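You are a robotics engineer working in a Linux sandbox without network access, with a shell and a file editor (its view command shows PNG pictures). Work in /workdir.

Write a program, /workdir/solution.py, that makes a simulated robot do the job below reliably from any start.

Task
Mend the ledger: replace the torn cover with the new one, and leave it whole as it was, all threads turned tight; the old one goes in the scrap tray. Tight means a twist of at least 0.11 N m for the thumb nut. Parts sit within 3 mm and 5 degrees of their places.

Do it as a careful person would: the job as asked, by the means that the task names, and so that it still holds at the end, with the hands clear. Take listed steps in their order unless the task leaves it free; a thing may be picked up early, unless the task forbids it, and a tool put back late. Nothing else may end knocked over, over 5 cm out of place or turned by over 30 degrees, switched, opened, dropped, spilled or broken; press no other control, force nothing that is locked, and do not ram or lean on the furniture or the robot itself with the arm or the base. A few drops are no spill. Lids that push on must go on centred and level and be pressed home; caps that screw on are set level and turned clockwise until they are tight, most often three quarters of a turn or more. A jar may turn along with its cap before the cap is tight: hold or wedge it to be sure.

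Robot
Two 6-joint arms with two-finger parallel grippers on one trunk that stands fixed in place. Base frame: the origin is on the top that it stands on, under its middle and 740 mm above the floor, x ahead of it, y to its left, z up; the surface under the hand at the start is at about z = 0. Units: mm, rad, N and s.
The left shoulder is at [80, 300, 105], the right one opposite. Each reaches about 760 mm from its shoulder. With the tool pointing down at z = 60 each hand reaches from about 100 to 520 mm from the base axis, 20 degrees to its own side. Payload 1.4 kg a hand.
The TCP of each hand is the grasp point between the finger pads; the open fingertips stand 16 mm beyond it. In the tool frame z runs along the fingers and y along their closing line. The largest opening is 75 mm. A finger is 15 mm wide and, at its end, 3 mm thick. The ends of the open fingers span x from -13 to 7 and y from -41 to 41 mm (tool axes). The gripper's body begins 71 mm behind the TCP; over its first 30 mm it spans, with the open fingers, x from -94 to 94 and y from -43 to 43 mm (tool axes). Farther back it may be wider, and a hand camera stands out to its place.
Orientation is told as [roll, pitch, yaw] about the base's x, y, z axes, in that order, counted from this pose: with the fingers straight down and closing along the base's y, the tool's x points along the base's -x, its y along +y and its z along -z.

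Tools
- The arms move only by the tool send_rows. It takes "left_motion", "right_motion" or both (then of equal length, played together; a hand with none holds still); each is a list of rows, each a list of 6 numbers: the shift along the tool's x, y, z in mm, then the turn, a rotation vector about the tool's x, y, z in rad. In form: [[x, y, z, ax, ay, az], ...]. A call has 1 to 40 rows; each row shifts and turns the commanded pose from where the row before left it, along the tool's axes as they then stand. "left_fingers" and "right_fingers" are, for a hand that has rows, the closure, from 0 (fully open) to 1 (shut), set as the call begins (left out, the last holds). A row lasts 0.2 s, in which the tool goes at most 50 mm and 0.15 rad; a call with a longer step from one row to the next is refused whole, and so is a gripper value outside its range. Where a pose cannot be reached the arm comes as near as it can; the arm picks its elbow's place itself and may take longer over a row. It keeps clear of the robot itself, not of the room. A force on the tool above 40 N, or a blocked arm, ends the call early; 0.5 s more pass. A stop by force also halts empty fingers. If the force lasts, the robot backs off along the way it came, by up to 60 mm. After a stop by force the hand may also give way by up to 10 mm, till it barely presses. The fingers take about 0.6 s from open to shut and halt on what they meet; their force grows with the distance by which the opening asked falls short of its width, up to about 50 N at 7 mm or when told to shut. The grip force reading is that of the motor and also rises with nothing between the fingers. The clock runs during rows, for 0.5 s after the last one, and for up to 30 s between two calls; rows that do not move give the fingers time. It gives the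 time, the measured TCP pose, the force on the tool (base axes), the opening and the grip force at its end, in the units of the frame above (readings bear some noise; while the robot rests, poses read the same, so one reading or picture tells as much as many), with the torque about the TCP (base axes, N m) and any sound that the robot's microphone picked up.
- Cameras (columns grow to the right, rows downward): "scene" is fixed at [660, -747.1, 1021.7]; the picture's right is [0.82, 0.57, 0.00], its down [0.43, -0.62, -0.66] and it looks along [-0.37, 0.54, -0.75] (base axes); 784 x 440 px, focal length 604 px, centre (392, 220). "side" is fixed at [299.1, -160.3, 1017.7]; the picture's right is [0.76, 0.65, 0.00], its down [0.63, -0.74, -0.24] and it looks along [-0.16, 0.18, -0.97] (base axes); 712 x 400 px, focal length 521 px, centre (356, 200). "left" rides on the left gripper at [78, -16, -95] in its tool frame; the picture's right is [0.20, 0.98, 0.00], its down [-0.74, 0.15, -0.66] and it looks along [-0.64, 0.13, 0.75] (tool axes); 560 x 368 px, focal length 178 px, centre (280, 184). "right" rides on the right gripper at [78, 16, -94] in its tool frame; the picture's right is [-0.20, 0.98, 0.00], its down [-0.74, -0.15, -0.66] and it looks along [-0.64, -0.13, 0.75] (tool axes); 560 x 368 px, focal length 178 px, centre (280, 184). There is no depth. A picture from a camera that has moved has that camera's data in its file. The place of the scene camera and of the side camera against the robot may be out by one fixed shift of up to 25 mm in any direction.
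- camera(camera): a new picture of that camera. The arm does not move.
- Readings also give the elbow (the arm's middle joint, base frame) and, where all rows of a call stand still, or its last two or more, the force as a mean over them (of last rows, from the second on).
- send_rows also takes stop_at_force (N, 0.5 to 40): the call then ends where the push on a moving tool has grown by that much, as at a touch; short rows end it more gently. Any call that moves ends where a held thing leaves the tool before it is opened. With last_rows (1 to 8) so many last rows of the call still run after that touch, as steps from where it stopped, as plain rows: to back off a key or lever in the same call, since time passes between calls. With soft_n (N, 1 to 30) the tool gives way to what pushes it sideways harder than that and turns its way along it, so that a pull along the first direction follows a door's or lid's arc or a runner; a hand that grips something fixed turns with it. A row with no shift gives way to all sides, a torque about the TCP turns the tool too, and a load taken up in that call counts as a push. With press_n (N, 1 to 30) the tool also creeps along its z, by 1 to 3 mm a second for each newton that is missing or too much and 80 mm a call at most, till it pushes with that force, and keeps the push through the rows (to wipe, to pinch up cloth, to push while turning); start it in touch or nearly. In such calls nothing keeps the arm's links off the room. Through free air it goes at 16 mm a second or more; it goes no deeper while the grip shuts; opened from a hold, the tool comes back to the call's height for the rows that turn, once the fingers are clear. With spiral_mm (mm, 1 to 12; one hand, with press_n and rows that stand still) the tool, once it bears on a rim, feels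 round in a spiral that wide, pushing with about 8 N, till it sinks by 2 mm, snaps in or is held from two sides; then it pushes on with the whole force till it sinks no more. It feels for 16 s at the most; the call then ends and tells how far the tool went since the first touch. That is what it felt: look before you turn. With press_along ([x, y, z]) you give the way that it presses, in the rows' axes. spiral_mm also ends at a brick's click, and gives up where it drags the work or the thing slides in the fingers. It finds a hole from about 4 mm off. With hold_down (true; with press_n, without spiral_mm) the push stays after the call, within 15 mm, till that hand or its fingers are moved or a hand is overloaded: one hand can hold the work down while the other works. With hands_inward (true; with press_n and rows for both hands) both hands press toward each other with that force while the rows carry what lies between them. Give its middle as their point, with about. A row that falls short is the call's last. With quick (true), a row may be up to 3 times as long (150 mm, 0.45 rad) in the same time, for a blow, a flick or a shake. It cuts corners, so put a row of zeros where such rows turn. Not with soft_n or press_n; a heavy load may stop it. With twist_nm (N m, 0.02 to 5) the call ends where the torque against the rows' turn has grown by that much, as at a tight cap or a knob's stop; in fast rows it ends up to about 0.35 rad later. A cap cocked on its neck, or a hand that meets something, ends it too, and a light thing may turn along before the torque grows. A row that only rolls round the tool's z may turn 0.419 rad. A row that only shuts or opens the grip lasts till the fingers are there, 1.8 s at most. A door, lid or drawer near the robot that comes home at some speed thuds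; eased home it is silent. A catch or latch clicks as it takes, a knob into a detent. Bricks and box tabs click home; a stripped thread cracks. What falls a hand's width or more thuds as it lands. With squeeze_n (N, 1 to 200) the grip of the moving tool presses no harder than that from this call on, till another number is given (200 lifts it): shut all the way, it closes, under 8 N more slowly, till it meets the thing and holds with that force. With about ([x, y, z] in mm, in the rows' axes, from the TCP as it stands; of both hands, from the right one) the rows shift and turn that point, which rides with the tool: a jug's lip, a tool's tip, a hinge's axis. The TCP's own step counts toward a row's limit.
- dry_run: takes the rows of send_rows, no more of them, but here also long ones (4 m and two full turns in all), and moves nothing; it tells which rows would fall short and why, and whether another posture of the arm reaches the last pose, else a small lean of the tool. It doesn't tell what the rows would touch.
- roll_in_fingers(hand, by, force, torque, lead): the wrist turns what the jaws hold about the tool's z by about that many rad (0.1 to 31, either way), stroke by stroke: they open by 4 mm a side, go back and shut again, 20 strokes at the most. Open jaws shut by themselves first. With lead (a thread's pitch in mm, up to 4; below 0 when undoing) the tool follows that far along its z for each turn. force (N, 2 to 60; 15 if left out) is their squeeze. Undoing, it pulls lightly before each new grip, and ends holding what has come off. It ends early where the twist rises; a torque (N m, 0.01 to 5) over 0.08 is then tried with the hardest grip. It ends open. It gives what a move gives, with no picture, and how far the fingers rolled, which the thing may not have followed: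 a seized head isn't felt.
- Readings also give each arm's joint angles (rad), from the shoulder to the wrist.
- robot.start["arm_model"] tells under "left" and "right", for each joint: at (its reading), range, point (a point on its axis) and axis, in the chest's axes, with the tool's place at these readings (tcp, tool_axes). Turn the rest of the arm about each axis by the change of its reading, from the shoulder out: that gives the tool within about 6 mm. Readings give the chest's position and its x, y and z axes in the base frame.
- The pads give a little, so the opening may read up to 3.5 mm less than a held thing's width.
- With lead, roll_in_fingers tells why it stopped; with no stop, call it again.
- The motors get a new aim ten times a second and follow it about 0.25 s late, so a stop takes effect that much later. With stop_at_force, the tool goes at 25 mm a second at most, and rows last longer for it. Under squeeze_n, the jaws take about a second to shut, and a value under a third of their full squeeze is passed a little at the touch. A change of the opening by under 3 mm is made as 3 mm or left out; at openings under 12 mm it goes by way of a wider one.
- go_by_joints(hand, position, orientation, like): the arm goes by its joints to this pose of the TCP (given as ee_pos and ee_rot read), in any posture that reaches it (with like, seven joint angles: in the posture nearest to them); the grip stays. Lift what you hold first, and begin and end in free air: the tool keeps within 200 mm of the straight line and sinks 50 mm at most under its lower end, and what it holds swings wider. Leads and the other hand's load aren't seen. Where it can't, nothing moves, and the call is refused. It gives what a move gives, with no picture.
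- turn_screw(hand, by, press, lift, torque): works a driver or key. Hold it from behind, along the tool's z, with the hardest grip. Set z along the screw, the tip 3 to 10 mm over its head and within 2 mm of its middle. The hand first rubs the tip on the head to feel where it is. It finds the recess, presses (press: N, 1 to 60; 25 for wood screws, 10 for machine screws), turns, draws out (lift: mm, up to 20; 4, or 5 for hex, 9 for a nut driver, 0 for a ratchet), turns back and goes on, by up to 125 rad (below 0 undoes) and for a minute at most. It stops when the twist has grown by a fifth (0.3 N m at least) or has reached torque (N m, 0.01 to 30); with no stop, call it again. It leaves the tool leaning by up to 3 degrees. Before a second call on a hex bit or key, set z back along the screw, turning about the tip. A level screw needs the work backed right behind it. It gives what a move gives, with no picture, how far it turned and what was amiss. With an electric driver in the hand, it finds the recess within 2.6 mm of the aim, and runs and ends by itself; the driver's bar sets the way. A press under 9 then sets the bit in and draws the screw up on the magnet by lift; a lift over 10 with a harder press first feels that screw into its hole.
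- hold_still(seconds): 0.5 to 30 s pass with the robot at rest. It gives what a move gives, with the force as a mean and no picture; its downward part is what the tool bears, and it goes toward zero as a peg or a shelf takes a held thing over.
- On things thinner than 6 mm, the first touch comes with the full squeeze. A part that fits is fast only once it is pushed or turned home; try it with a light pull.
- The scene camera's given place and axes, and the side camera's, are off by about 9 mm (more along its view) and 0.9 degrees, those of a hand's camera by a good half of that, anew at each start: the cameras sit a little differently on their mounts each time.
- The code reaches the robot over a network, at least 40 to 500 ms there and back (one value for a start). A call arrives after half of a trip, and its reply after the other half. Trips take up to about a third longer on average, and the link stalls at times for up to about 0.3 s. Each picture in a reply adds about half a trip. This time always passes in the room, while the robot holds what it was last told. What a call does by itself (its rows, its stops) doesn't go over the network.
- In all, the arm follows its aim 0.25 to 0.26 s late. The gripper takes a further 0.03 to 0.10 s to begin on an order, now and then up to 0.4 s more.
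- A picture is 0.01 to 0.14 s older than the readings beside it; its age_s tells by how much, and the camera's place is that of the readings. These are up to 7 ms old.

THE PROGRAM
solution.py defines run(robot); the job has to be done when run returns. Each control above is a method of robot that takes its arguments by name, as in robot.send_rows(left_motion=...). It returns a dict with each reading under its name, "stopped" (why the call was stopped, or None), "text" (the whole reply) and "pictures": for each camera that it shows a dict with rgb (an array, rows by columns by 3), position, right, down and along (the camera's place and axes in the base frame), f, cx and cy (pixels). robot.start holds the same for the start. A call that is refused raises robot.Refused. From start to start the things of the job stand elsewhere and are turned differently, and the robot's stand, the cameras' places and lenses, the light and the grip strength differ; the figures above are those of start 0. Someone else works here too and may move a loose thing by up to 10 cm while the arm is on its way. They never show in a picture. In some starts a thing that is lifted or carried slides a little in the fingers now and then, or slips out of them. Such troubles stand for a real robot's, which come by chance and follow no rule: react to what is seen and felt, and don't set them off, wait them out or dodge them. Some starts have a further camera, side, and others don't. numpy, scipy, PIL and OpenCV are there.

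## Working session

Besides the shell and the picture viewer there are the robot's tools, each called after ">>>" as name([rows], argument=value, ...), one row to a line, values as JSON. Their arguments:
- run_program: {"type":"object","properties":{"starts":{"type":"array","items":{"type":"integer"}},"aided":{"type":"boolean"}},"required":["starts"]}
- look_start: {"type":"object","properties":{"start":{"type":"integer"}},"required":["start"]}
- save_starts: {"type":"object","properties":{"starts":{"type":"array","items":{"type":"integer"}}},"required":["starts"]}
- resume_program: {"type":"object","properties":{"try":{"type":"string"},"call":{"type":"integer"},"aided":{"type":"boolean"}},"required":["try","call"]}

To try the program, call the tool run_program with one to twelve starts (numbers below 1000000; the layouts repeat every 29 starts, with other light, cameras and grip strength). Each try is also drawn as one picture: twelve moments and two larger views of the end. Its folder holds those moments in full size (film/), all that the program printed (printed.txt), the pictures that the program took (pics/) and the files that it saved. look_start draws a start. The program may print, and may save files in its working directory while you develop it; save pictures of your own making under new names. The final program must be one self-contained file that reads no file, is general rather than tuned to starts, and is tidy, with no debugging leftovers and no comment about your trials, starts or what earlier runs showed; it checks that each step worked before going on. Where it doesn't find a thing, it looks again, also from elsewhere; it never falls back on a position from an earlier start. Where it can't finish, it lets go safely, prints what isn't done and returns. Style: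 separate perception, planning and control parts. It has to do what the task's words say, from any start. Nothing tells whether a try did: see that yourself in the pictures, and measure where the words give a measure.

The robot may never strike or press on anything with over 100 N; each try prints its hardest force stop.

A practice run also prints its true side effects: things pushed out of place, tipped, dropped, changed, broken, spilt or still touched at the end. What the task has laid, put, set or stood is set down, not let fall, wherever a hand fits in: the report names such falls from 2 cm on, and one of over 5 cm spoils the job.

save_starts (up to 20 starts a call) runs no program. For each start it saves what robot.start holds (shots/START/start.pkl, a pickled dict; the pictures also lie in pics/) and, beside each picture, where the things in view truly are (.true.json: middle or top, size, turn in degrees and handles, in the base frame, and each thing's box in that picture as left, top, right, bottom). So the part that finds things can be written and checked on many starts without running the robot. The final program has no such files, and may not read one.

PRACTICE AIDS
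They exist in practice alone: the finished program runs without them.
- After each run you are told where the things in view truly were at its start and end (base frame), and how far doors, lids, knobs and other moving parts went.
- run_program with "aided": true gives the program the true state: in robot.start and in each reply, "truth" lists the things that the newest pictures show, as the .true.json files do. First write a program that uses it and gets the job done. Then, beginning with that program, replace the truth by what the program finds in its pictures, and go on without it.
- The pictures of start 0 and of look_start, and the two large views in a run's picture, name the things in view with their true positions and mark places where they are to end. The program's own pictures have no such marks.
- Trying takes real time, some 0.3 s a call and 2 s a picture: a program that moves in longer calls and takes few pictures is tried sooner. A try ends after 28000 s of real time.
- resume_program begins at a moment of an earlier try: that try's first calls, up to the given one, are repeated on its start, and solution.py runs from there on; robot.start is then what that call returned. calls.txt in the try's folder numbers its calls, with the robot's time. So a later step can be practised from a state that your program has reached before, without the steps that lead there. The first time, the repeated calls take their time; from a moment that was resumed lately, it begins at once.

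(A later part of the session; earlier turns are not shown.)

```bash
cd /workdir && cat src/h_planning.py
```

```text
# =====================================================================================
# Planning
# =====================================================================================

HOVER = 82.0                # a TCP height at which the fingers pass over all things of the job
CLEARANCE = 11.0            # between a carried thing and what is under it
CARRY_LIMIT = 80.0          # nothing is carried higher
NUT_GRIP = FINGER_REACH + 1.5   # the TCP over a gripped nut's underside
NUT_OPENING = 40.0
BAR_GRIPS = [down_pose((BAR_MIDDLE, 0, BOARD_HEIGHT + FINGER_REACH + 0.5), yaw)
             for yaw in (-np.pi / 2, np.pi / 2)]


class Reach:
    """What one arm can do, by its joints' limits and by what stands round its foot.

    Its ease at a pose is the way left to the nearest limit in rad; 200 mm of room count as one rad.
    """

    RADIUS = 535.0                              # from its foot, with the fingers down
    ELBOW_LIMIT, HAND_LIMIT = -65.0, 65.0       # the least x of each
    BODY = np.array([(x, y * way, -68) for x, y in ((-94, 22), (-20, 47), (20, 47)) for way in (1, -1)])
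    TIPS = np.array([(0, 27, FINGER_REACH), (0, -27, FINGER_REACH)])
    STRICT, LENIENT = 0.015, -0.025             # the least ease in plans, and in carrying them out

    def __init__(self, side, calibration):
        self.side, self.calibration, self.chain = side, calibration, calibration.chains[side]
        self.outward = 1 if side == "left" else -1

    @property
    def home(self):
        return self.around(0.25, 230, 162)

    def room(self, angles):
        """How much nearer the arm may come to the pole, to its own foot or to the wall."""
        def gap(points, half):
            return np.linalg.norm(np.maximum(np.abs(points) - half, 0), axis=-1).min()

        tool, _, points = self.chain.links(angles)
        elbow, wrist = points[2], points[4]
        body, tips = (apply(tool, part) - self.chain.foot for part in (self.BODY, self.TIPS))
        return min(gap(inverse(tool)[:2, :2] @ -tool[:2, 3], (94, 35)) - 22, gap(wrist[:2], 0) - 92,
                   gap(body, (0, 0, 84)) - 73, gap(tips, (*PLATE_HALF, 20)) - 26,
                   elbow[0] - self.ELBOW_LIMIT, tool[0, 3] - self.HAND_LIMIT)

    def ease_of(self, angles):
        return -1.0 if angles is None else min(self.chain.margin(angles), self.room(angles) / 200)

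    def ease(self, *poses):
        return min(self.ease_of(self.calibration.angles(self.side, pose)) for pose in poses)

    def angles(self, pose, least_ease=STRICT):
        angles = self.calibration.angles(self.side, pose)
        return angles if self.ease_of(angles) > least_ease else None

    def turn_between(self, first, last):
        """How far the hand turns, within its wrist's range, from one pose to the other; or None."""
        ends = [self.calibration.angles(self.side, pose) for pose in (first, last)]
        if any(angles is None for angles in ends):
            return None
        turn = (ends[1] - ends[0])[[0, 5]] @ np.sign(self.chain.axes[[0, 5], 2])
        return turn + wrap(tool_yaw(last) - tool_yaw(first) - turn)

    def bearing(self, point):
        return float(np.arctan2(point[1] - self.chain.foot[1], point[0] - self.chain.foot[0]))

    def around(self, swing, radius, z, roll=0.0):
        """A tool pose by the arm's own frame, whatever the calibration: swing counts outward."""
        swing *= self.outward
        pose = down_pose(self.chain.foot + radius * heading(swing) + (0, 0, z), swing + roll)
        return self.calibration.tool(self.side, self.chain.solve(pose))


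def survey_poses(reach):
    """High poses from which the hand's camera sees all of this arm's side of the table."""
    stops = ((0.0, 300, 0.0), (-0.6, 300, 0.0), (-1.0, 290, 0.0), (-1.05, 270, 1.3), (-0.3, 190, 0.0))
    for swing, radius, roll in stops:
        yield reach.around(swing, radius, 158, roll * reach.outward)


def viewing_poses(reach, point, terrain):
    """Varied poses from which the hand's camera looks down on a point, as near to it as can be."""
    bearing, hand = reach.bearing(point), hand_points(FULL_OPENING)
    for roll, z in ((0.0, 135), (1.4, 105), (0.6, 150), (-1.4, 95), (-0.6, 125)):
        for short in (0, 30, 60, 90, 120, 160):
            place = point * (1, 1, 0) + 30 * heading(bearing + roll) - short * heading(bearing)
            pose = down_pose(place + (0, 0, z), bearing + roll)
            is_safe = place[0] > 110 and terrain.headroom(apply(pose, hand)) > 12
            if is_safe and reach.angles(pose, 0.03) is not None:
                yield pose
                break


def joint_path(reach, first, last):
    """Tool poses along the straight way of the joints, none lower than its lower end."""
    count = int(np.ceil(max(np.abs(last - first).max() / 0.07, 1)))
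    poses = [reach.calibration.tool(reach.side, first + (last - first) * k / count)
             for k in range(count + 1)]
    floor = min(poses[0][2, 3], poses[-1][2, 3])
    return [shift(z=max(0, floor - pose[2, 3])) @ pose for pose in poses[1:]]


def route(reach, start_angles, goal, terrain, opening):
    """A way for the empty hand to the goal: straight if that is clear, else over the top; or None."""
    def is_clear(pose):
        angles = reach.calibration.angles(reach.side, pose)
        return (angles is not None and reach.chain.margin(angles) > -0.1 and reach.room(angles) > -10
                and terrain.headroom(apply(pose, points)) > 4)

    goal_angles = reach.angles(goal, reach.LENIENT)
    if goal_angles is None:
        return None
    ends = [reach.calibration.tool(reach.side, start_angles), goal]
    points = hand_points(opening)
    for detour, z in itertools.product(([], [reach.angles(reach.home)]), (0, HOVER + 15, 125, 150)):
        stops = [start_angles, highest_over(reach, ends[0], z), *detour, highest_over(reach, goal, z),
                 goal_angles]
        stops = [stop for stop in stops if stop is not None]
        poses = [pose for pair in zip(stops, stops[1:]) for pose in joint_path(reach, *pair)]
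        between = [pose for pose in poses if all(np.hypot(*(pose - end)[:2, 3]) > 12 for end in ends)]
        if all(map(is_clear, between)):
            return poses
    return None


def highest_over(reach, pose, z):
    """Joint angles with the tool raised toward this height as far as it goes, or None."""
    for height in np.arange(z, pose[2, 3], -6):
        angles = reach.angles(shift(z=height - pose[2, 3]) @ pose, 0)
        if angles is not None:
            return angles
    return None


def hover_over(reach, grip):
    """The pose from which the hand comes down to a grip."""
    angles = highest_over(reach, shift(z=24) @ grip, HOVER)
    return shift(z=24) @ grip if angles is None else reach.calibration.tool(reach.side, angles)


def can_get_to(reach, grip, terrain):
    return route(reach, reach.angles(reach.home), hover_over(reach, grip), terrain, FULL_OPENING) is not None


def carry_path(reach, thing, hold, start, goal, terrain, least_ease=Reach.STRICT):
    """Tool poses that take a held thing low over the table from above start to above goal, or None."""
    under, hand, grip = thing.underside(), hand_points(30), inverse(hold)
    turn = reach.turn_between(start @ grip, goal @ grip)
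    for flats in [] if turn is None else level_ways(start, goal, turn):
        heights = np.array([CLEARANCE - terrain.headroom(apply(flat, under)) for flat in flats])
        if heights.max() > CARRY_LIMIT:
            continue
        heights = np.maximum(heights, [2 - terrain.headroom(apply(flat @ grip, hand)) for flat in flats])
        heights[[0, -1]] = np.maximum(heights[[0, -1]], (start[2, 3], goal[2, 3]))
        heights = ndimage.maximum_filter1d(heights, 3)
        poses = [shift(z=z) @ flat @ grip for z, flat in zip(heights, flats)]
        if is_smooth(reach, poses, least_ease):
            return poses
    return None


def level_ways(start, goal, turn):
    """Rows of poses from start to goal, short ones first: each by one point, turning all along or there."""
    first, last = start[:2, 3], goal[:2, 3]
    sidesteps = ((0, 0), (45, 0), (90, 0), (-45, 0), (0, 60), (0, -60))
    points = [point + step for point in ((first + last) / 2, first, last) for step in sidesteps]
    legs = [np.linalg.norm([point - first, last - point], axis=1) + 1 for point in points]
    for point, (before, after) in sorted(zip(points, legs), key=lambda way: round(way[1].sum())):
        for shares in ([before / (before + after)] * 2, [0, 1])[:2 if abs(turn) > 0.1 else 1]:
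            keys = np.c_[[first, point, point, last], yaw_of(start) + turn * np.r_[0, shares, 1]]
            marks = np.r_[0, np.linalg.norm(np.diff(keys, axis=0) * (1, 1, 150), axis=1).cumsum()]
            steps = np.linspace(0, marks[-1], int(marks[-1] / 12) + 3)
            rows = np.array([np.interp(steps, marks, column) for column in keys.T]).T
            yield [flat_pose(x, y, 0, yaw) for x, y, yaw in rows]


def is_smooth(reach, poses, least_ease):
    """Whether the arm can pass through these poses without a joint meeting its limit."""
    last = None
    for pose in poses:
        angles = reach.angles(pose, least_ease)
        if angles is None or (last is not None and np.abs(angles - last).max() > 1):
            return False
        last = angles
    return True


def peek_pose(cover, goal, grip, terrain):
    """Where a held cover leaves the camera a view of the spine's side of its goal."""
    toward_camera = np.sign(grip[1, 0])
    poses = [goal @ shift(-40, along * toward_camera) for along in (12, 0, -12, 25, -25, 45, -45)]
    under = cover.underside()
    return next((pose for pose in poses if terrain.headroom(apply(pose, under)) > goal[2, 3] - CARRY_LIMIT), goal)


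@dataclass
class Move:
    side: str
    grip: np.ndarray        # the tool in the cover's axes
    goal: np.ndarray
    is_last: bool


def plan_cover_move(reaches, cover, goals, terrain):
    """A move of the cover to one of the goals, or to a place from which a second move gets it there."""
    def peek(goal, grip):
        return peek_pose(cover, goal, grip, terrain)

    def ease_at(reach, grip, pose):
        return min(0.2, reach.ease(pose @ grip, shift(z=30) @ pose @ grip))

    def ease_at_goal(reach, grip, goal):
        lifted = flattened(goal, POST_HEIGHT + CLEARANCE + 3)
        return min(0.2, reach.ease(goal @ grip, lifted @ grip, peek(lifted, grip) @ grip))

    def has_path(reach, grip, start, goal):
        least_ease = min(Reach.STRICT, ease_at(reach, grip, start) - 0.01)
        return carry_path(reach, cover, inverse(grip), start, goal, terrain, least_ease) is not None

    def has_room(grip, pose):
        return terrain.headroom(apply(pose @ grip, hand_points(45))) > -2

    ways = list(itertools.product(reaches, BAR_GRIPS))
    is_low = cover.level < 1 and not cover.astray
    firsts = [(ease_at(*way, cover.pose), way) for way in ways if not is_low or has_room(way[1], cover.pose)]
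    firsts = [(ease, way) for ease, way in firsts
              if ease > Reach.LENIENT and can_get_to(way[0], cover.pose @ way[1], terrain)]
    lasts = [(ease_at_goal(*way, goal), way, goal) for way in ways for goal in goals]
    lasts = [last for last in lasts if last[0] > 0.035]

    direct = [(min(first, last) - 0.02 * abs(wrap(yaw_of(goal) - yaw_of(cover.pose))), way, goal)
              for first, way in firsts for last, other, goal in lasts if other is way]
    for _, (reach, grip), goal in sorted(direct, key=lambda option: -option[0]):
        if has_path(reach, grip, cover.pose, peek(goal, grip)):
            return Move(reach.side, grip, goal, True)

    def is_within_reach(spot):
        bar = apply(spot, (BAR_MIDDLE, 0, 0))
        return all(any(np.linalg.norm(bar - way[0].chain.foot) < Reach.RADIUS for _, way, *_ in choices)
                   for choices in (firsts, lasts))

    options = []
    for room, spot in [spot for spot in free_spots(cover, terrain) if is_within_reach(spot[1])][:800]:
        eases = {id(way): ease_at(*way, spot) if has_room(way[1], spot) else 0
                 for way in {id(option[1]): option[1] for option in firsts + lasts}.values()}
        for (first, way), (last, other, goal) in itertools.product(firsts, lasts):
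            ease = min(eases[id(way)], eases[id(other)])
            if ease > 0.05:
                merit = ease + (first + last) / 2 + min(room, 45) / 300 - distance(spot, cover.pose) / 5000
                options.append((merit, way, spot, other, goal))
    for _, way, spot, other, goal in sorted(options, key=lambda option: -option[0])[:150]:
        if has_path(*way, cover.pose, spot) and has_path(*other, spot, peek(goal, other[1])):
            return Move(way[0].side, way[1], spot, False)
    return None


def free_spots(cover, terrain, least_room=14):
    """Poses at which the cover lies on bare table, in mixed order, each with the room round it."""
    under, spots = cover.underside(), []
    for x, y in terrain.plan.places[::3, ::3][terrain.room[::3, ::3] > BOOK_HALF[0] + least_room - 4]:
        for yaw in np.radians(range(0, 360, 12)):
            spot = flat_pose(x, y, 0, yaw)
            room = terrain.elbow_room(apply(spot, under))
            if room >= least_room:
                spots.append((room, spot))
    return [spots[k] for k in np.random.default_rng(0).permutation(len(spots))]


@dataclass
class Sweep:
    """The yaws between which a hand can turn a nut, and the yaw with the best view of the cover."""
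    side: str
    low: float
    high: float
    view: float


def plan_sweep(reaches, cover, post, terrain):
    """The sweep of the hand that has the most room at this post, or None."""
    centre, points = apply(cover.pose, POSTS[post]), hand_points(40)
    body = points[points[:, 2] < -50]

    def free_yaws(reach):
        def is_free(yaw):
            low, high = (down_pose((*centre[:2], z), yaw) for z in (55, HOVER))
            return reach.ease(low, high) > 0.04 and terrain.headroom(apply(low, body)) > 0

        yaws = reach.bearing(centre) + np.linspace(-2.0, 2.0, 41)
        runs = [list(run) for free, run in itertools.groupby(yaws, is_free) if free]
        return max(runs, key=len, default=[])

    choices = {reach.side: free_yaws(reach) for reach in reaches}
    side = max(choices, key=lambda side: min(30, len(choices[side])) * (1.35 if side == "left" else 1))
    yaws = choices[side]
    if len(yaws) < 5:
        return None
    view = max(yaws, key=lambda yaw: heading(yaw) @ (centre - cover.pose[:3, 3]))
    return Sweep(side, yaws[0], yaws[-1], view)


def nut_rest(reach, taker, nut, hold, start, terrain, keep_from):
    """A place on bare table for a held nut: near, roomy, in the taker's reach and away from a point."""
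    places = terrain.plan.places[::2, ::2].reshape(-1, 2)
    room = terrain.room[::2, ::2].ravel()
    away = np.linalg.norm(places - start[:2, 3], axis=1)
    merit = 4 * np.minimum(room, 60) - away + np.minimum(np.linalg.norm(places - keep_from, axis=1), 380)
    for index in np.argsort(-merit):
        foot = np.r_[places[index], 0]
        if room[index] >= 28 and next(nut_grips(taker, foot, terrain, 0.12), None) is not None:
            for tool in itertools.islice(nut_grips(reach, foot, terrain, 0.12), 1):
                goal = flattened(tool @ hold, 0)
                if carry_path(reach, nut, hold, start, goal, terrain, Reach.LENIENT) is not None:
                    return goal
    return None


def nut_grips(reach, foot, terrain, least_ease):
    """Tool poses at which the hand can take a nut that stands here, the best first."""
    if np.linalg.norm(foot - reach.chain.foot) > Reach.RADIUS:
        return
    hand = hand_points(NUT_OPENING)
    for roll in sorted(np.linspace(-1.8, 1.8, 13), key=abs):
        grip = down_pose(foot + (0, 0, NUT_GRIP), reach.bearing(foot) + roll)
        if (terrain.headroom(apply(grip, hand)) > -1
                and reach.ease(grip, shift(z=45 - foot[2] / 2) @ grip) > least_ease):
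            yield grip
```

```bash
cd /workdir && cat src/d_edges.py src/f_calibration.py; cat dev/debug.py dev/lib.py dev/mk.sh dev/ed.py
```

```text
# =====================================================================================
# Perception, first part: fitting the outline of a thing to a picture
# =====================================================================================

class Picture:
    """A picture, its lens, its camera's pose and a mask of what is known to be in the way."""

    def __init__(self, data):
        self.rgb = np.asarray(data["rgb"], np.float32)
        self.focal = data["f"]
        self.centre = np.array([data["cx"], data["cy"]]) - 0.5
        axes = np.array([data["right"], data["down"], data["along"]]).T
        self.pose = make_pose(data["position"], Rotation.from_matrix(axes).as_rotvec())
        self.hidden = np.zeros(self.rgb.shape[:2], np.uint8)

    @cached_property
    def chroma(self):
        """The logarithms of red and of blue over green, less the cast that shows on the table."""
        light = np.log(cv2.blur(self.rgb, (2, 2)) + 8)
        chroma = light[..., [0, 2]] - light[..., [1]]
        table = chroma[np.linalg.norm(chroma - TINTS["green"][0], axis=2) < 0.13]
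        if len(table) > 2000:
            chroma -= np.median(table, axis=0) - TINTS["green"][0]
        return chroma

    def project(self, points):
        """Pixels of points that are given in the camera's axes."""
        return self.focal * points[..., :2] / np.maximum(points[..., 2:], 1e-3) + self.centre

    def sample(self, pixels):
        pixels = pixels.astype(np.float32)
        return cv2.remap(self.rgb, pixels[..., 0], pixels[..., 1], cv2.INTER_CUBIC,
                         borderMode=cv2.BORDER_REPLICATE)

    def shows(self, points):
        """Which of these points, in the camera's axes, lie in the open part of the picture."""
        pixels = self.project(points)
        size = np.array(self.hidden.shape[::-1])
        inside = (points[..., 2] > 20) & ((pixels > 3) & (pixels < size - 4)).all(-1)
        cells = np.clip(pixels, 0, size - 1).astype(int)
        return inside & (self.hidden[cells[..., 1], cells[..., 0]] == 0)

    def hide(self, points, grow=2):
        """Masks the convex body round these points, which are given in the camera's axes."""
        points = points[points[:, 2] > 10]
        if len(points) >= 3:
            hull = cv2.convexHull(np.clip(self.project(points), -4000, 4000).astype(np.int32))
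            cv2.fillConvexPoly(self.hidden, hull, 1)
            cv2.polylines(self.hidden, [hull], True, 1, 2 * grow + 1)


@dataclass
class Edges:
    """Short pieces of edge in a thing's own axes."""
    points: np.ndarray
    along: np.ndarray       # each piece from end to end
    inward: np.ndarray      # toward the side that has the stated contrast
    contrast: np.ndarray    # the colour of that side less the other's
    ridge: np.ndarray       # thin lines rather than steps
    facing: np.ndarray      # a piece is seen only from this side
    radius: np.ndarray      # not 0: the flank of an upright cylinder round the point

    def __getitem__(self, which):
        return Edges(*(values[which] for values in vars(self).values()))


class Outline:
    """The edges of a thing, and the solid blocks of it that may hide some of them."""

    def __init__(self):
        self.pieces, self.blocks = [], []

    def add(self, point, along, inward, contrast, ridge=False, facing=(0, 0, 1), radius=0.0):
        contrast = np.asarray(contrast, float)
        self.pieces.append((point, along, inward, contrast / np.linalg.norm(contrast), ridge,
                            facing, radius))

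    def line(self, start, end, inward, contrast, step=7.0, **kind):
        start, end = np.array(start, float), np.array(end, float)
        count = max(1, round(np.linalg.norm(end - start) / step))
        for k in range(count):
            self.add(start + (end - start) * (k + 0.5) / count, (end - start) / count, inward,
                     contrast, **kind)

    def ring(self, centre, radius, contrast, count=16, half=0):
        """A level circle: all of it, or just its half near the eye (1) or far from it (-1)."""
        for angle in np.arange(count) * 2 * np.pi / count:
            self.add(centre + radius * heading(angle), heading(angle + np.pi / 2) * radius * 0.2,
                     -heading(angle), contrast,
                     facing=half * (heading(angle) - (0, 0, 0.15)) if half else (0, 0, 1))

    def flanks(self, foot, height, radius, contrast, count=4):
        for side, k in itertools.product((-1, 1), range(count)):
            self.add(np.add(foot, (0, 0, height * (k + 0.5) / count)), (0, 0, height / count),
                     (0, 0, 0), contrast, radius=side * radius)

    @cached_property
    def edges(self):
        return Edges(*(np.array(values, float) for values in zip(*self.pieces)))

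    def seen_from(self, picture, pose):
        """The edges that show when the thing has this pose in the camera's axes."""
        eye = inverse(pose)[:3, 3]
        edges = self.edges[np.arange(len(self.pieces))]
        across = np.cross((0, 0, 1), eye - edges.points)
        across /= np.linalg.norm(across, axis=1, keepdims=True) + 1e-9
        edges.points += across * edges.radius[:, None]
        edges.inward -= across * np.sign(edges.radius)[:, None]
        sight = eye - edges.points + 1e-9
        keep = (sight * edges.facing).sum(1) > 0.02 * np.linalg.norm(sight, axis=1)
        for low, high in self.blocks:
            first = (np.array(low) + 0.3 - edges.points) / sight
            second = (np.array(high) - 0.3 - edges.points) / sight
            enter, leave = np.minimum(first, second).max(1), np.maximum(first, second).min(1)
            keep &= (leave <= enter) | (enter <= 0)
        return edges[keep & picture.shows(apply(pose, edges.points))]


@dataclass
class Fit:
    pose: np.ndarray        # of the thing in the camera's axes, held toward the guess
    free_pose: np.ndarray   # the same by the picture alone
    weight: np.ndarray      # the picture's information on a twist in the thing's axes
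    matched: int
    share: float            # of the edges in view, those that were found

    @property
    def is_firm(self):
        """Whether edges were found in enough directions to fix the thing's place."""
        firmness = np.linalg.eigvalsh(self.weight[:2, :2])
        return self.matched * firmness[0] > 2 * firmness.sum()

    @property
    def range(self):
        return np.linalg.norm(self.pose[:3, 3])

    @property
    def merit(self):
        return self.matched * self.share ** 2


def edge_candidates(picture, edges, pose, reach):
    """Across each edge: its normal in the picture, and the three best places with their strengths."""
    def pixels(points):
        return picture.project(apply(pose, points))

    middle = pixels(edges.points)
    along = pixels(edges.points + edges.along / 2) - pixels(edges.points - edges.along / 2)
    normals = along[:, ::-1] * [1, -1]
    normals /= np.linalg.norm(normals, axis=1, keepdims=True) + 1e-9
    inward = pixels(edges.points + edges.inward * 0.1) - middle
    normals *= np.where((inward * normals).sum(1) < 0, -1, 1)[:, None]

    offsets = np.arange(-reach - 4, reach + 4.01, 0.5)
    grid = (middle[:, None, None] + offsets[None, :, None, None] * normals[:, None, None]
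            + np.linspace(-0.4, 0.4, 5)[None, None, :, None] * along[:, None, None])
    colours = picture.sample(grid.reshape(len(middle), -1, 2)).reshape(*grid.shape[:3], 3).mean(2)
    signal = np.einsum("nlc,nc->nl", colours, edges.contrast)
    response = np.where(edges.ridge[:, None] > 0,
                        -8 * ndimage.gaussian_filter1d(signal, 2.0, axis=1, order=2),
                        4 * ndimage.gaussian_filter1d(signal, 1.5, axis=1, order=1))
    response /= ndimage.uniform_filter1d(colours.mean(2), 13, axis=1) + 25

    inner = response[:, 8:-8]
    peaks = np.where((inner > response[:, 7:-9]) & (inner >= response[:, 9:-7]) & (inner > 0.04),
                     inner, 0)
    best = np.argsort(-peaks, axis=1)[:, :3]
    strength = np.take_along_axis(peaks, best, 1)
    before, at, after = (np.take_along_axis(response, best + 8 + k, 1) for k in (-1, 0, 1))
    fine = 0.25 * (before - after) / np.minimum(before - 2 * at + after, -1e-9) * (strength > 0)
    return normals, (middle * normals).sum(1)[:, None] + offsets[best + 8] + fine, strength


def edge_slopes(picture, points, normals, pose):
    """How each edge moves across itself with a twist in the thing's axes."""
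    seen = apply(pose, points)
    depth = np.maximum(seen[:, 2:], 1.0)
    slope = np.c_[normals / depth, -(normals * seen[:, :2]).sum(1, keepdims=True) / depth ** 2]
    slope = picture.focal * slope @ pose[:3, :3]
    return np.c_[slope, np.cross(points, slope)]


FIT_STAGES = ((30, (14, 9, 6, 4, 3)), (10, (4, 3, 2)), (4, (1.5, 1.0, 0.7)), (3, (0.7, 0.6, 0.6)))


def fit_outline(outline, picture, guess, spread, first_stage=0):
    """Draws the outline onto the picture's edges, with ever less tolerance for a miss.

    The guess is in the camera's axes; spread tells how far it may be off, as a twist.
    """
    pose, prior = guess.copy(), np.diag(np.asarray(spread, float) ** -2)
    for reach, tolerances in FIT_STAGES[first_stage:]:
        edges = outline.seen_from(picture, pose)
        if len(edges.points) < 4:
            return Fit(guess, guess, np.zeros((6, 6)), 0, 0.0)
        normals, places, strength = edge_candidates(picture, edges, pose, reach)
        for tolerance in np.repeat(tolerances, 3):
            now = (picture.project(apply(pose, edges.points)) * normals).sum(1)
            misses = places - now[:, None]
            belief = np.minimum(strength, 0.3) * np.exp(-0.5 * (misses / tolerance) ** 2)
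            belief /= belief.sum(1, keepdims=True) + 0.03
            slopes = edge_slopes(picture, edges.points, normals, pose)
            weight = (slopes.T * belief.sum(1)) @ slopes / tolerance ** 2
            pull = slopes.T @ (belief * misses).sum(1) / tolerance ** 2
            step = np.linalg.solve(weight + prior, pull - prior @ twist_of(inverse(guess) @ pose))
            last, pose = pose, pose @ make_pose(step[:3], step[3:])
    free = np.linalg.solve(weight + np.diag([1e-3] * 3 + [50.0] * 3), pull)
    found = belief.sum(1) > 0.4
    return Fit(pose, last @ make_pose(free[:3], free[3:]), weight, int(found.sum()), found.mean())


# =====================================================================================
# Perception, third part: learning from the pictures where the hands truly are
# =====================================================================================

class Calibration:
    """Fits each arm's joint offsets, sag, camera mount and footing to all sightings so far.

    A sighting is of the hand's own fingers or of a landmark: a thing that lies flat at a known
    height and has not moved since it was first seen.
    """

    SAG = np.radians([0.0, 0.1, 0.25, 0.85, 0.85, 0.0])     # a joint's usual give per N m
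    SPREAD = np.r_[[0.035] * 6, np.radians([1e-3, 0.15, 0.15, 0.3, 0.3, 1e-3]),
                   (2.8, 2.8, 6.0), [0.005] * 3, (14.0, 4.0, 2.0), (0.005, 0.012, 1e-4)]
    COUNT = len(SPREAD)
    PLAY = 0.0012                                           # what no fit explains, a joint

    def __init__(self, start, chains):
        self.chains = chains
        self.values = {side: np.zeros(self.COUNT) for side in chains}
        self.mounts = {}
        for side in chains:
            mount = inverse(read_pose(start, side)) @ Picture(start["pictures"][side]).pose
            mount[:3, 3] = (77.8, -16.15 if side == "left" else 16.15, -94.9)
            self.mounts[side] = mount
        self.landmarks, self.sightings = [], []
        self.covariance = {side: np.diag(self.SPREAD ** 2) for side in chains}

    def bend(self, side, angles):
        """True less read joint angles."""
        values = self.values[side]
        return values[:6] + (self.SAG + values[6:12]) * self.chains[side].weight_torques(angles)

    def footing(self, side):
        """From the arm's own frame to the true one."""
        foot, values = self.chains[side].foot, self.values[side]
        return make_pose(foot + values[18:21], values[21:24]) @ make_pose(-foot)

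    def tool(self, side, angles):
        return self.footing(side) @ self.chains[side].forward(angles + self.bend(side, angles))

    def angles(self, side, tool, guess=None):
        """The joint angles that are read when the tool truly has this pose, or None."""
        angles = self.chains[side].solve(inverse(self.footing(side)) @ tool, guess)
        return None if angles is None else angles - self.bend(side, angles)

    def mount(self, side):
        values = self.values[side]
        return self.mounts[side] @ make_pose(values[12:15], values[15:18])

    def slopes(self, side, angles, pose):
        """How a thing seen at this pose shifts, in its own axes, with each of an arm's values."""
        chain = self.chains[side]
        tool, axes, points = chain.links(angles + self.bend(side, angles))
        to_thing = inverse(pose) @ self.footing(side)
        joints = adjoint(to_thing) @ np.r_[np.cross(points, axes).T, axes.T]
        return np.c_[joints, joints * chain.weight_torques(angles),
                     adjoint(to_thing @ tool @ self.mount(side)),
                     adjoint(to_thing @ make_pose(chain.foot))]

    def doubt(self, side, angles, pose):
        """How far a thing seen at this pose may truly be off, as a twist in its axes."""
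        slopes = self.slopes(side, angles, pose)
        variance = np.diag(slopes @ self.covariance[side] @ slopes.T)
        return np.sqrt(variance + (slopes[:, :6] ** 2).sum(1) * self.PLAY ** 2)

    def new_landmark(self, pose):
        self.landmarks.append(pose.copy())
        return len(self.landmarks) - 1

    @property
    def oddness(self):
        return sum(((values / self.SPREAD) ** 2).sum() for values in self.values.values())

    def add(self, side, angles, fit, landmark=None):
        """Takes a sighting in, unless only most unlikely values would explain it."""
        noise = 0.3 * np.linalg.inv(fit.weight + np.diag([1e-3] * 3 + [50.0] * 3))
        noise += np.diag([0.15 ** 2] * 3 + [0.001 ** 2] * 3)
        if landmark is not None:
            joints = self.slopes(side, angles, self.landmarks[landmark])[:, :6]
            noise += joints @ joints.T * self.PLAY ** 2
        whiten = np.linalg.inv(np.linalg.cholesky(noise))
        oddness, before = self.oddness, copy.deepcopy((self.values, self.landmarks, self.covariance))
        self.sightings.append((side, angles, fit.free_pose, whiten, landmark))
        for _ in range(4 if len(self.sightings) < 16 else 2):
            self.improve()
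        if self.oddness > oddness + 35:
            self.sightings.pop()
            self.values, self.landmarks, self.covariance = before

    def improve(self):
        """One Gauss-Newton step, in which sightings that disagree with the rest count less."""
        columns = {side: slice(self.COUNT * k, self.COUNT * (k + 1))
                   for k, side in enumerate(self.chains)}
        size = 2 * self.COUNT + 3 * len(self.landmarks)
        weight, pull = np.eye(size) * 1e-6, np.zeros(size)
        for side, own in columns.items():
            weight[own, own] = np.diag(self.SPREAD ** -2)
            pull[own] = -self.values[side] / self.SPREAD ** 2
        misses, slopes = zip(*(self.linearise(sighting, columns, size) for sighting in self.sightings))
        misses, slopes = np.array(misses), np.array(slopes)
        trust = np.ones(len(misses))
        for _ in range(4):
            total = weight + np.einsum("k,kij,kil->jl", trust, slopes, slopes, optimize=True)
            step = np.linalg.solve(total, pull - np.einsum("k,kij,ki->j", trust, slopes, misses))
            trust = 1 / (1 + ((misses + slopes @ step) ** 2).sum(1) / 25)
        covariance = np.linalg.inv(total)
        for side, own in columns.items():
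            self.values[side] += step[own]
            self.covariance[side] = covariance[own, own]
        for k, (x, y, yaw) in enumerate(step[2 * self.COUNT:].reshape(-1, 3)):
            self.landmarks[k] = self.landmarks[k] @ flat_pose(x, y, 0, yaw)

    def linearise(self, sighting, columns, size):
        side, angles, seen, whiten, landmark = sighting
        slopes = np.zeros((6, size))
        if landmark is None:
            miss = twist_of(self.mount(side) @ seen)
            slopes[:, columns[side]][:, 12:18] = adjoint(self.mount(side))
        else:
            pose = self.landmarks[landmark]
            miss = twist_of(inverse(pose) @ self.tool(side, angles) @ self.mount(side) @ seen)
            slopes[:, columns[side]] = self.slopes(side, angles, pose)
            slopes[[0, 1, 5], 2 * self.COUNT + 3 * landmark + np.arange(3)] = -1
        return whiten @ miss, whiten @ slopes


# ---- development only ----
import functools,pickle,traceback,sys,time
class Logger:
    def __init__(s,robot): s.r=robot;s.start=robot.start;s.Refused=robot.Refused;s.log=[('start',{},robot.start)];s.truth=robot.start.get('truth');s.t=0
    def __getattr__(s,name):
        def f(**k):
            r=getattr(s.r,name)(**k);s.log.append((name,k,r));s.truth=r.get('truth',s.truth);s.t=r.get('time',s.t);return r
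        return f
OUT=[];LOG=[None]
def say(*a): OUT.append(f'{len(LOG[0].log)-1:3d} '+' '.join(str(x) for x in a))
def P(T): return 'None' if T is None else '(%.1f %.1f %.1f y%.1f t%.1f)'%(*T[:3,3],np.degrees(yaw_of(T) if T[2,2]>0 else tool_yaw(T)),np.degrees(tilt_of(T)))
def TW(e): return '[%.1f %.1f %.1f | %.1f %.1f %.1f]'%(*e[:3],*np.degrees(e[3:]))
def tru(name): return ' '.join('<%g %g %g y%g t%g>'%(*t['centre'][:2],t['foot_top_z'][0],t['yaw'],t['tilt']) for t in (LOG[0].truth or []) if name in t['name'])
def wrapm(cls,name,after,before=None):
    old=getattr(cls,name)
    @functools.wraps(old)
    def new(*a,**k):
        if before: before(*a,**k)
        r=old(*a,**k)
        if after: after(r,*a,**k)
        return r
    setattr(cls,name,new)
FITS=[]
ALL=[]
_fo=fit_outline
def fit_outline(o,p,g,sp,st=0):
    f=_fo(o,p,g,sp,st);FITS.append(f)
    ALL.append(dict(call=getattr(p,'call',-1),edges=dict(vars(o.edges)),blocks=o.blocks,guess=g,spread=sp,stage=st,pose=f.pose,matched=f.matched,share=f.share,hidden=np.packbits(p.hidden),cam=p.pose.copy()));return f
wrapm(Arm,'view',lambda v,a:setattr(v,'call',len(LOG[0].log)-1))
wrapm(World,'sight',lambda r,w,v,t,loaded=False:say('sight',v.side[0],t.name,r,P(t.pose) if r else '',' '.join('%d/%.2f'%(f.matched,f.share) for f in FITS),tru(t.name) if r else ''),lambda *a,**k:FITS.clear())
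wrapm(World,'sight_held',lambda r,w,v,t,h:say('held',t.name,None if r is None else TW(twist_of(inverse(h)@r)),tru(t.name)))
wrapm(World,'sight_nut_on_post',lambda r,w,v,p:say('nut on post',r and '%.1f'%r,'exp',w.nut_heights[p] and '%.1f'%w.nut_heights[p],tru('nut')))
def _send(r,a,c,**k):
    a.reply=LOG[0].log[-1][2]
    o={x:y for x,y in k.items() if x in('opening','stop_at_force','twist_nm','press_n','spiral_mm') and y is not None}
    e=twist_of(inverse(a.command)@a.read)
    if (o and not k.get('quick')) or r or VERBOSE or (k.get('rest')==3): say('  send',a.side[0],o,P(a.pose),'lag',TW(e),'F',a.force,'M',a.moment,'w',a.opening,'STOP '+str(a.reply['stopped'])[11:75] if r else '')
    x=[l for l in a.reply['text'].split('\n') if not l.startswith(('left','right','chest','time','stopped'))]
    if x: say('   text',' / '.join(x)[:300])
VERBOSE=False
wrapm(Arm,'send',_send)
wrapm(NutTurner,'comes_up',lambda r,t:say('comes_up',r,P(t.arm.pose),t.arm.force,tru('nut')))
wrapm(NutTurner,'wind_up',lambda r,t:say('twist',r,[x[2]['left_moment'][2] for x in LOG[0].log[-14:] if 'left_moment' in x[2]],t.frictions and np.median(t.frictions),'h %.2f'%t.height,tru('nut'),tru('ledger')))
wrapm(Arm,'settle',lambda r,a,p,*x,**k:say('  settled',TW(a.miss(p))))
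wrapm(Arm,'reset_command',None,lambda a:say('  reset',TW(twist_of(inverse(a.command)@a.read))))
for n in[n for n in vars(Job) if not n.startswith('_') and n not in('next_step','mend','turner_at','confirm','left_undone') and callable(getattr(Job,n))]+['find','close_in','carry','set_down','survey','put_aside','clear_hands']:
    wrapm(Job if n in vars(Job) else Hands,n,None,lambda s,*a,n=n,**k:say('==',n,'t=%.0f'%LOG[0].t,*[getattr(x,'name',getattr(x,'side',x)) for x in a if isinstance(x,(int,str,Thing,Arm))]))
_pcm=plan_cover_move
def plan_cover_move(*a):
    t=time.time();m=_pcm(*a);say('plan',m and (m.side,'%.0f'%np.degrees(tool_yaw(m.grip)),P(m.goal),m.is_last),'%.1fs'%(time.time()-t));return m
_run=run;_ti=Trouble.__init__
def _tinit(s,*a): _ti(s,*a);say('!! trouble',*a)
Trouble.__init__=_tinit
JOBS=[];wrapm(Hands,'__init__',lambda r,s,*a:JOBS.append(s))
import copy,glob,os
RESUME=None
SNAP={}
def THINGS(w): return [w.torn,w.new,w.ledger,w.tray]+w.nuts
def snapshot(job):
    w=job.world
    return copy.deepcopy(dict(call=len(LOG[0].log)-1+OFFSET[0],cal={k:v for k,v in vars(job.calibration).items() if k!='chains'},table=w.green,lain=w.lain,heights=w.nut_heights,
        things=[{k:getattr(t,k) for k in('level','pose','landmark','on_ledger','astray')} for t in THINGS(w)],
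        arms={h:{k:v for k,v in vars(a).items() if k not in('robot','calibration','chain','reach','held','reply','world')} for h,a in job.arms.items()},
        job={k:v for k,v in vars(job).items() if isinstance(v,(bool,int,float,set,tuple))}))
def restore(job,S):
    w=job.world;vars(job.calibration).update(S['cal']);w.green=S['table'];w.lain=S.get('lain',w.lain);vars(job).update(S['job']);w.nut_heights=S.get('heights',[None,None])
    for h,a in job.arms.items(): vars(a).update(S['arms'][h])
    for t,d in zip(THINGS(w),S['things']): vars(t).update(d)
    for c in(w.torn,w.new): dress_cover(c,w.nut_heights if c.on_ledger else None)
OFFSET=[0];_next=Job.next_step;K=[0];STOP=[None];HOOK=[None]
class Enough(BaseException): pass
def next_step(job):
    if RESUME and K[0]==0:
        S=pickle.load(open(glob.glob(f'/workdir/runs/{RESUME[0]}*/snap.pkl')[0],'rb'));S=[s for s in S.values() if s['call']==RESUME[1]][-1];restore(job,S);OFFSET[0]=S['call'];K[0]=1
        if HOOK[0]: HOOK[0](job)
    call=len(LOG[0].log)-1+OFFSET[0];st=_next(job)
    if call not in SNAP:
        SNAP[call]=snapshot(job);say('STEP',st and st[0].__name__,'at call',call);pickle.dump(SNAP,open('snap.pkl','wb'))
    if STOP[0] and st and STOP[0](job,st): return None
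    return st
Job.next_step=next_step
def run(robot):
    np.set_printoptions(suppress=True,precision=2,linewidth=200)
    robot=LOG[0]=Logger(robot);t0=time.time()
    if RESUME: OFFSET[0]=RESUME[1];robot.start=pickle.load(open(glob.glob(f'/workdir/runs/{RESUME[0]}*/log.pkl')[0],'rb'))[0][2];robot.log[0]=('start',{},robot.start)
    try: _run(robot)
    except Exception: OUT.append(''.join(l+'\n' for l in traceback.format_exc().split('\n') if 'File' in l and 'in new' not in l or l[:1] not in ' '));print(traceback.format_exc()[-200:])
    finally:
        open('trace.txt','w').write('\n'.join(OUT)+'\n')
        for n,k,r in robot.log:
            for p in r.get('pictures',{}).values(): p['rgb']=np.asarray(p['rgb'],np.uint8)
        pickle.dump(robot.log,open('log.pkl','wb'));pickle.dump(ALL,open('fits.pkl','wb'))
        if JOBS:
            w=JOBS[0].world;np.save('table.npy',w.green);print('calls',len(robot.log),'sim %.0f'%robot.t,'real %.0f'%(time.time()-t0),'troubles',sum('!!' in l for l in OUT))
import sys,pickle,glob,json,time
sys.path.insert(0,'/workdir/dev')
for f in sorted(glob.glob('/workdir/src/*.py')): exec(compile(open(f).read(),f,'exec'))
from mont import mont
np.set_printoptions(suppress=True,precision=2,linewidth=200)
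def rp(reply,side):
    pose=np.eye(4);pose[:3,:3]=Rotation.from_euler('xyz',reply[side+'_ee_rot']).as_matrix();pose[:3,3]=reply[side+'_ee_pos'];return pose@POINT_DOWN
def misses(o,pic,X):
    e=o.seen_from(pic,X);n,pl,s=edge_candidates(pic,e,X,3);m=pl-(pic.project(apply(X,e.points))*n).sum(1)[:,None]
    b=np.minimum(s,.3)*np.exp(-.5*(m/.7)**2);b/=b.sum(1,keepdims=True)+.03
    return e,n,(b*m).sum(1)/(b.sum(1)+1e-9),b.sum(1)
def draw(o,pic,X,S=2,gamma=.8,crop=None):
    im=cv2.resize((255*(np.clip(pic.rgb,0,255)/255)**gamma).astype(np.uint8)[:,:,::-1].copy(),None,fx=S,fy=S,interpolation=cv2.INTER_CUBIC)
    if len(o.seen_from(pic,X).points):
        e,n,m,w=misses(o,pic,X)
        for p,w in zip(pic.project(apply(X,e.points)),w): cv2.circle(im,tuple(int(v) for v in((p+.5)*S-.5)*8),10,(0,255,0) if w>.4 else (0,0,255),-1,cv2.LINE_AA,3)
    cs,_=cv2.findContours(cv2.resize(pic.hidden,None,fx=S,fy=S,interpolation=0),1,1);cv2.drawContours(im,cs,-1,(255,0,255),1)
    if crop: im=im[int(crop[1]*S):int(crop[3]*S),int(crop[0]*S):int(crop[2]*S)]
    return im
def true_pose(t): return flat_pose(t['centre'][0],t['centre'][1],t['foot_top_z'][0],np.radians(t['yaw']))
def load(run): return pickle.load(open(glob.glob(f'/workdir/runs/{run}*/log.pkl')[0],'rb'))
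def angles_of(chain,r,h): return chain.solve(read_pose(r,h),np.array(r[h+'_joint angles'])[Chain.JOINTS])
def start_cal(st):
    ch={h:Chain(st,h) for h in('left','right')};cal=Calibration(st,ch)
    for h in ch:
        f=fit_outline(fingers_outline(h),Picture(st['pictures'][h]),inverse(cal.mount(h)),[4.5,2.7,4.5]+[.005]*3);cal.add(h,None,f)
    return ch,cal
def hand_pic(cal,d,last,h):
    p=Picture(d);q=angles_of(cal.chains[h],last,h);p.pose=cal.tool(h,q)@cal.mount(h)
    for b in hand_bodies(last[h+'_gripper_width']): p.hide(apply(inverse(cal.mount(h)),b))
    return p,q
BACKLASH=np.radians([.12,.03,0.001,0.001,.045,.05])
def walk(L):
    """Yields (index, hand, picture data, last reading, angles less slack, reply) for hand pictures."""
    ch={h:Chain(L[0][2],h) for h in('left','right')};sl={h:np.zeros(6) for h in ch};q={}
    for i,(name,k,r) in enumerate(L):
        if 'left_ee_pos' in r:
            last=r
            for h in ch:
                n=angles_of(ch[h],r,h);sl[h]=np.clip(sl[h]+n-q.get(h,n),-BACKLASH,BACKLASH);q[h]=n
        if name=='camera' and k['camera'] in ch: h=k['camera'];yield i,h,r['pictures'][h],last,q[h]-sl[h],r
def hand_pic(cal,d,last,h,q):
    p=Picture(d);p.pose=cal.tool(h,q)@cal.mount(h)
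    for b in hand_bodies(last[h+'_gripper_width']): p.hide(apply(inverse(cal.mount(h)),b))
    return p
def job_at(run,call=None):
    """A Job-like object restored from a snapshot."""
    import types
    d=glob.glob(f'/workdir/runs/{run}')[0];S=pickle.load(open(d+'/snap.pkl','rb'));s=S[call] if call is not None else S[max(S)]
    st=pickle.load(open(d+'/log.pkl','rb'))[0][2]
    j=Job(types.SimpleNamespace(start=st));w=j.world;vars(j.calibration).update(s['cal']);w.green=s['table'];w.lain|=s['lain'];w.nut_heights=s['heights'];vars(j).update(s['job'])
    for h,a in j.arms.items(): vars(a).update(s['arms'][h])
    for t,v in zip([w.torn,w.new,w.ledger,w.tray]+w.nuts,s['things']): vars(t).update(v)
    for c in(w.torn,w.new): dress_cover(c,w.nut_heights if c.on_ledger else None)
    return j
def P(T): return 'None' if T is None else '(%.1f %.1f %.1f y%.1f)'%(*T[:3,3],np.degrees(yaw_of(T) if T[2,2]>0 else tool_yaw(T)))
#!/bin/bash
cd /workdir; cat src/*.py "$@" > solution.py; python3 -m py_compile solution.py
def sub(f,a,b,n=1):
    s=open(f).read();assert s.count(a)>=1,(f,a);open(f,'w').write(s.replace(a,b) if n==0 else s.replace(a,b,n))
def cut(f,a,b,new):
    """Replaces from the start of a up to the start of b (or the end if b is None)."""
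    s=open(f).read();i=s.index(a);k=len(s) if b is None else s.index(b,i);open(f,'w').write(s[:i]+new+s[k:])
A,B,C,D,E,F,G,H,I,J=['/workdir/src/'+n+'.py' for n in 'a_geometry b_kinematics c_things d_edges e_search f_calibration g_world h_planning i_control j_task'.split()]
```

```bash
cd /workdir && ls runs | tail -15; grep -n -E "STEP|!!" runs/023_start7/trace.txt | head -60; echo; grep -n -E "STEP|!!" runs/023_start6/trace.txt | head -60; echo; grep -n -E "STEP|!!|plan" runs/023_start9/trace.txt | head -40
```

```text
020_start8
021_start2
022_start2
023_start0
023_start1
023_start11
023_start12
023_start18
023_start2
023_start26
023_start27
023_start6
023_start7
023_start8
023_start9
1:  0 STEP survey at call 0
28: 22 STEP take_nut_off at call 22
76: 85 STEP take_nut_off at call 85
124:145 STEP scrap_torn_cover at call 145
148:171 STEP fit_new_cover at call 171
196:238 STEP put_nut_on at call 238
237:299 STEP put_nut_on at call 299
266:344 !! trouble the hand was pushed off the nut's middle
269:346 STEP tighten_nut at call 346
284:365 !! trouble the hand was pushed off the nut's middle
287:367 STEP tighten_nut at call 367
301:384 !! trouble the hand was pushed off the nut's middle
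304:386 STEP tighten_nut at call 386
318:403 !! trouble the hand was pushed off the nut's middle
321:405 STEP tighten_nut at call 405
334:419 !! trouble the hand was pushed off the nut's middle
337:421 STEP tighten_nut at call 421
350:435 !! trouble the hand was pushed off the nut's middle
353:437 STEP tighten_nut at call 437
365:449 !! trouble the hand was pushed off the nut's middle
368:451 STEP tighten_nut at call 451
381:466 !! trouble the hand was pushed off the nut's middle

1:  0 STEP survey at call 0
28: 22 STEP take_nut_off at call 22
76: 83 STEP take_nut_off at call 83
114:126 !! trouble the thumb nut slipped from the left hand
117:128 STEP fetch_fallen_nut at call 128
139:148 STEP scrap_torn_cover at call 148
163:173 STEP fit_new_cover at call 173
230:281 STEP put_nut_on at call 281
272:356 STEP put_nut_on at call 356
279:360 !! trouble the thumb nut is not where it was
282:362 STEP put_nut_on at call 362
332:442 !! trouble the nut does not take on its thread
345:452 STEP put_nut_on at call 452
398:525 !! trouble the nut does not take on its thread
411:535 STEP put_nut_on at call 535
462:612 !! trouble the nut does not take on its thread
475:622 STEP put_nut_on at call 622
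528:706 !! trouble the nut does not take on its thread
542:717 STEP put_nut_on at call 717
595:799 !! trouble the nut does not take on its thread
609:810 STEP put_nut_on at call 810
661:883 !! trouble the nut does not take on its thread

1:  0 STEP survey at call 0
28: 22 STEP take_nut_off at call 22
78: 85 STEP take_nut_off at call 85
123:139 STEP scrap_torn_cover at call 139
129:143 plan None 0.2s
130:143 !! trouble no hand can bring the torn cover to its place
133:144 STEP scrap_torn_cover at call 144
140:150 plan None 0.2s
141:150 !! trouble no hand can bring the torn cover to its place
144:151 STEP scrap_torn_cover at call 151
151:157 plan None 0.3s
152:157 !! trouble no hand can bring the torn cover to its place
155:158 STEP scrap_torn_cover at call 158
162:164 plan None 0.3s
163:164 !! trouble no hand can bring the torn cover to its place
166:165 STEP scrap_torn_cover at call 165
173:171 plan None 0.2s
174:171 !! trouble no hand can bring the torn cover to its place
177:172 STEP scrap_torn_cover at call 172
184:178 plan None 0.2s
185:178 !! trouble no hand can bring the torn cover to its place
188:179 STEP scrap_torn_cover at call 179
195:185 plan None 0.3s
196:185 !! trouble no hand can bring the torn cover to its place
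```

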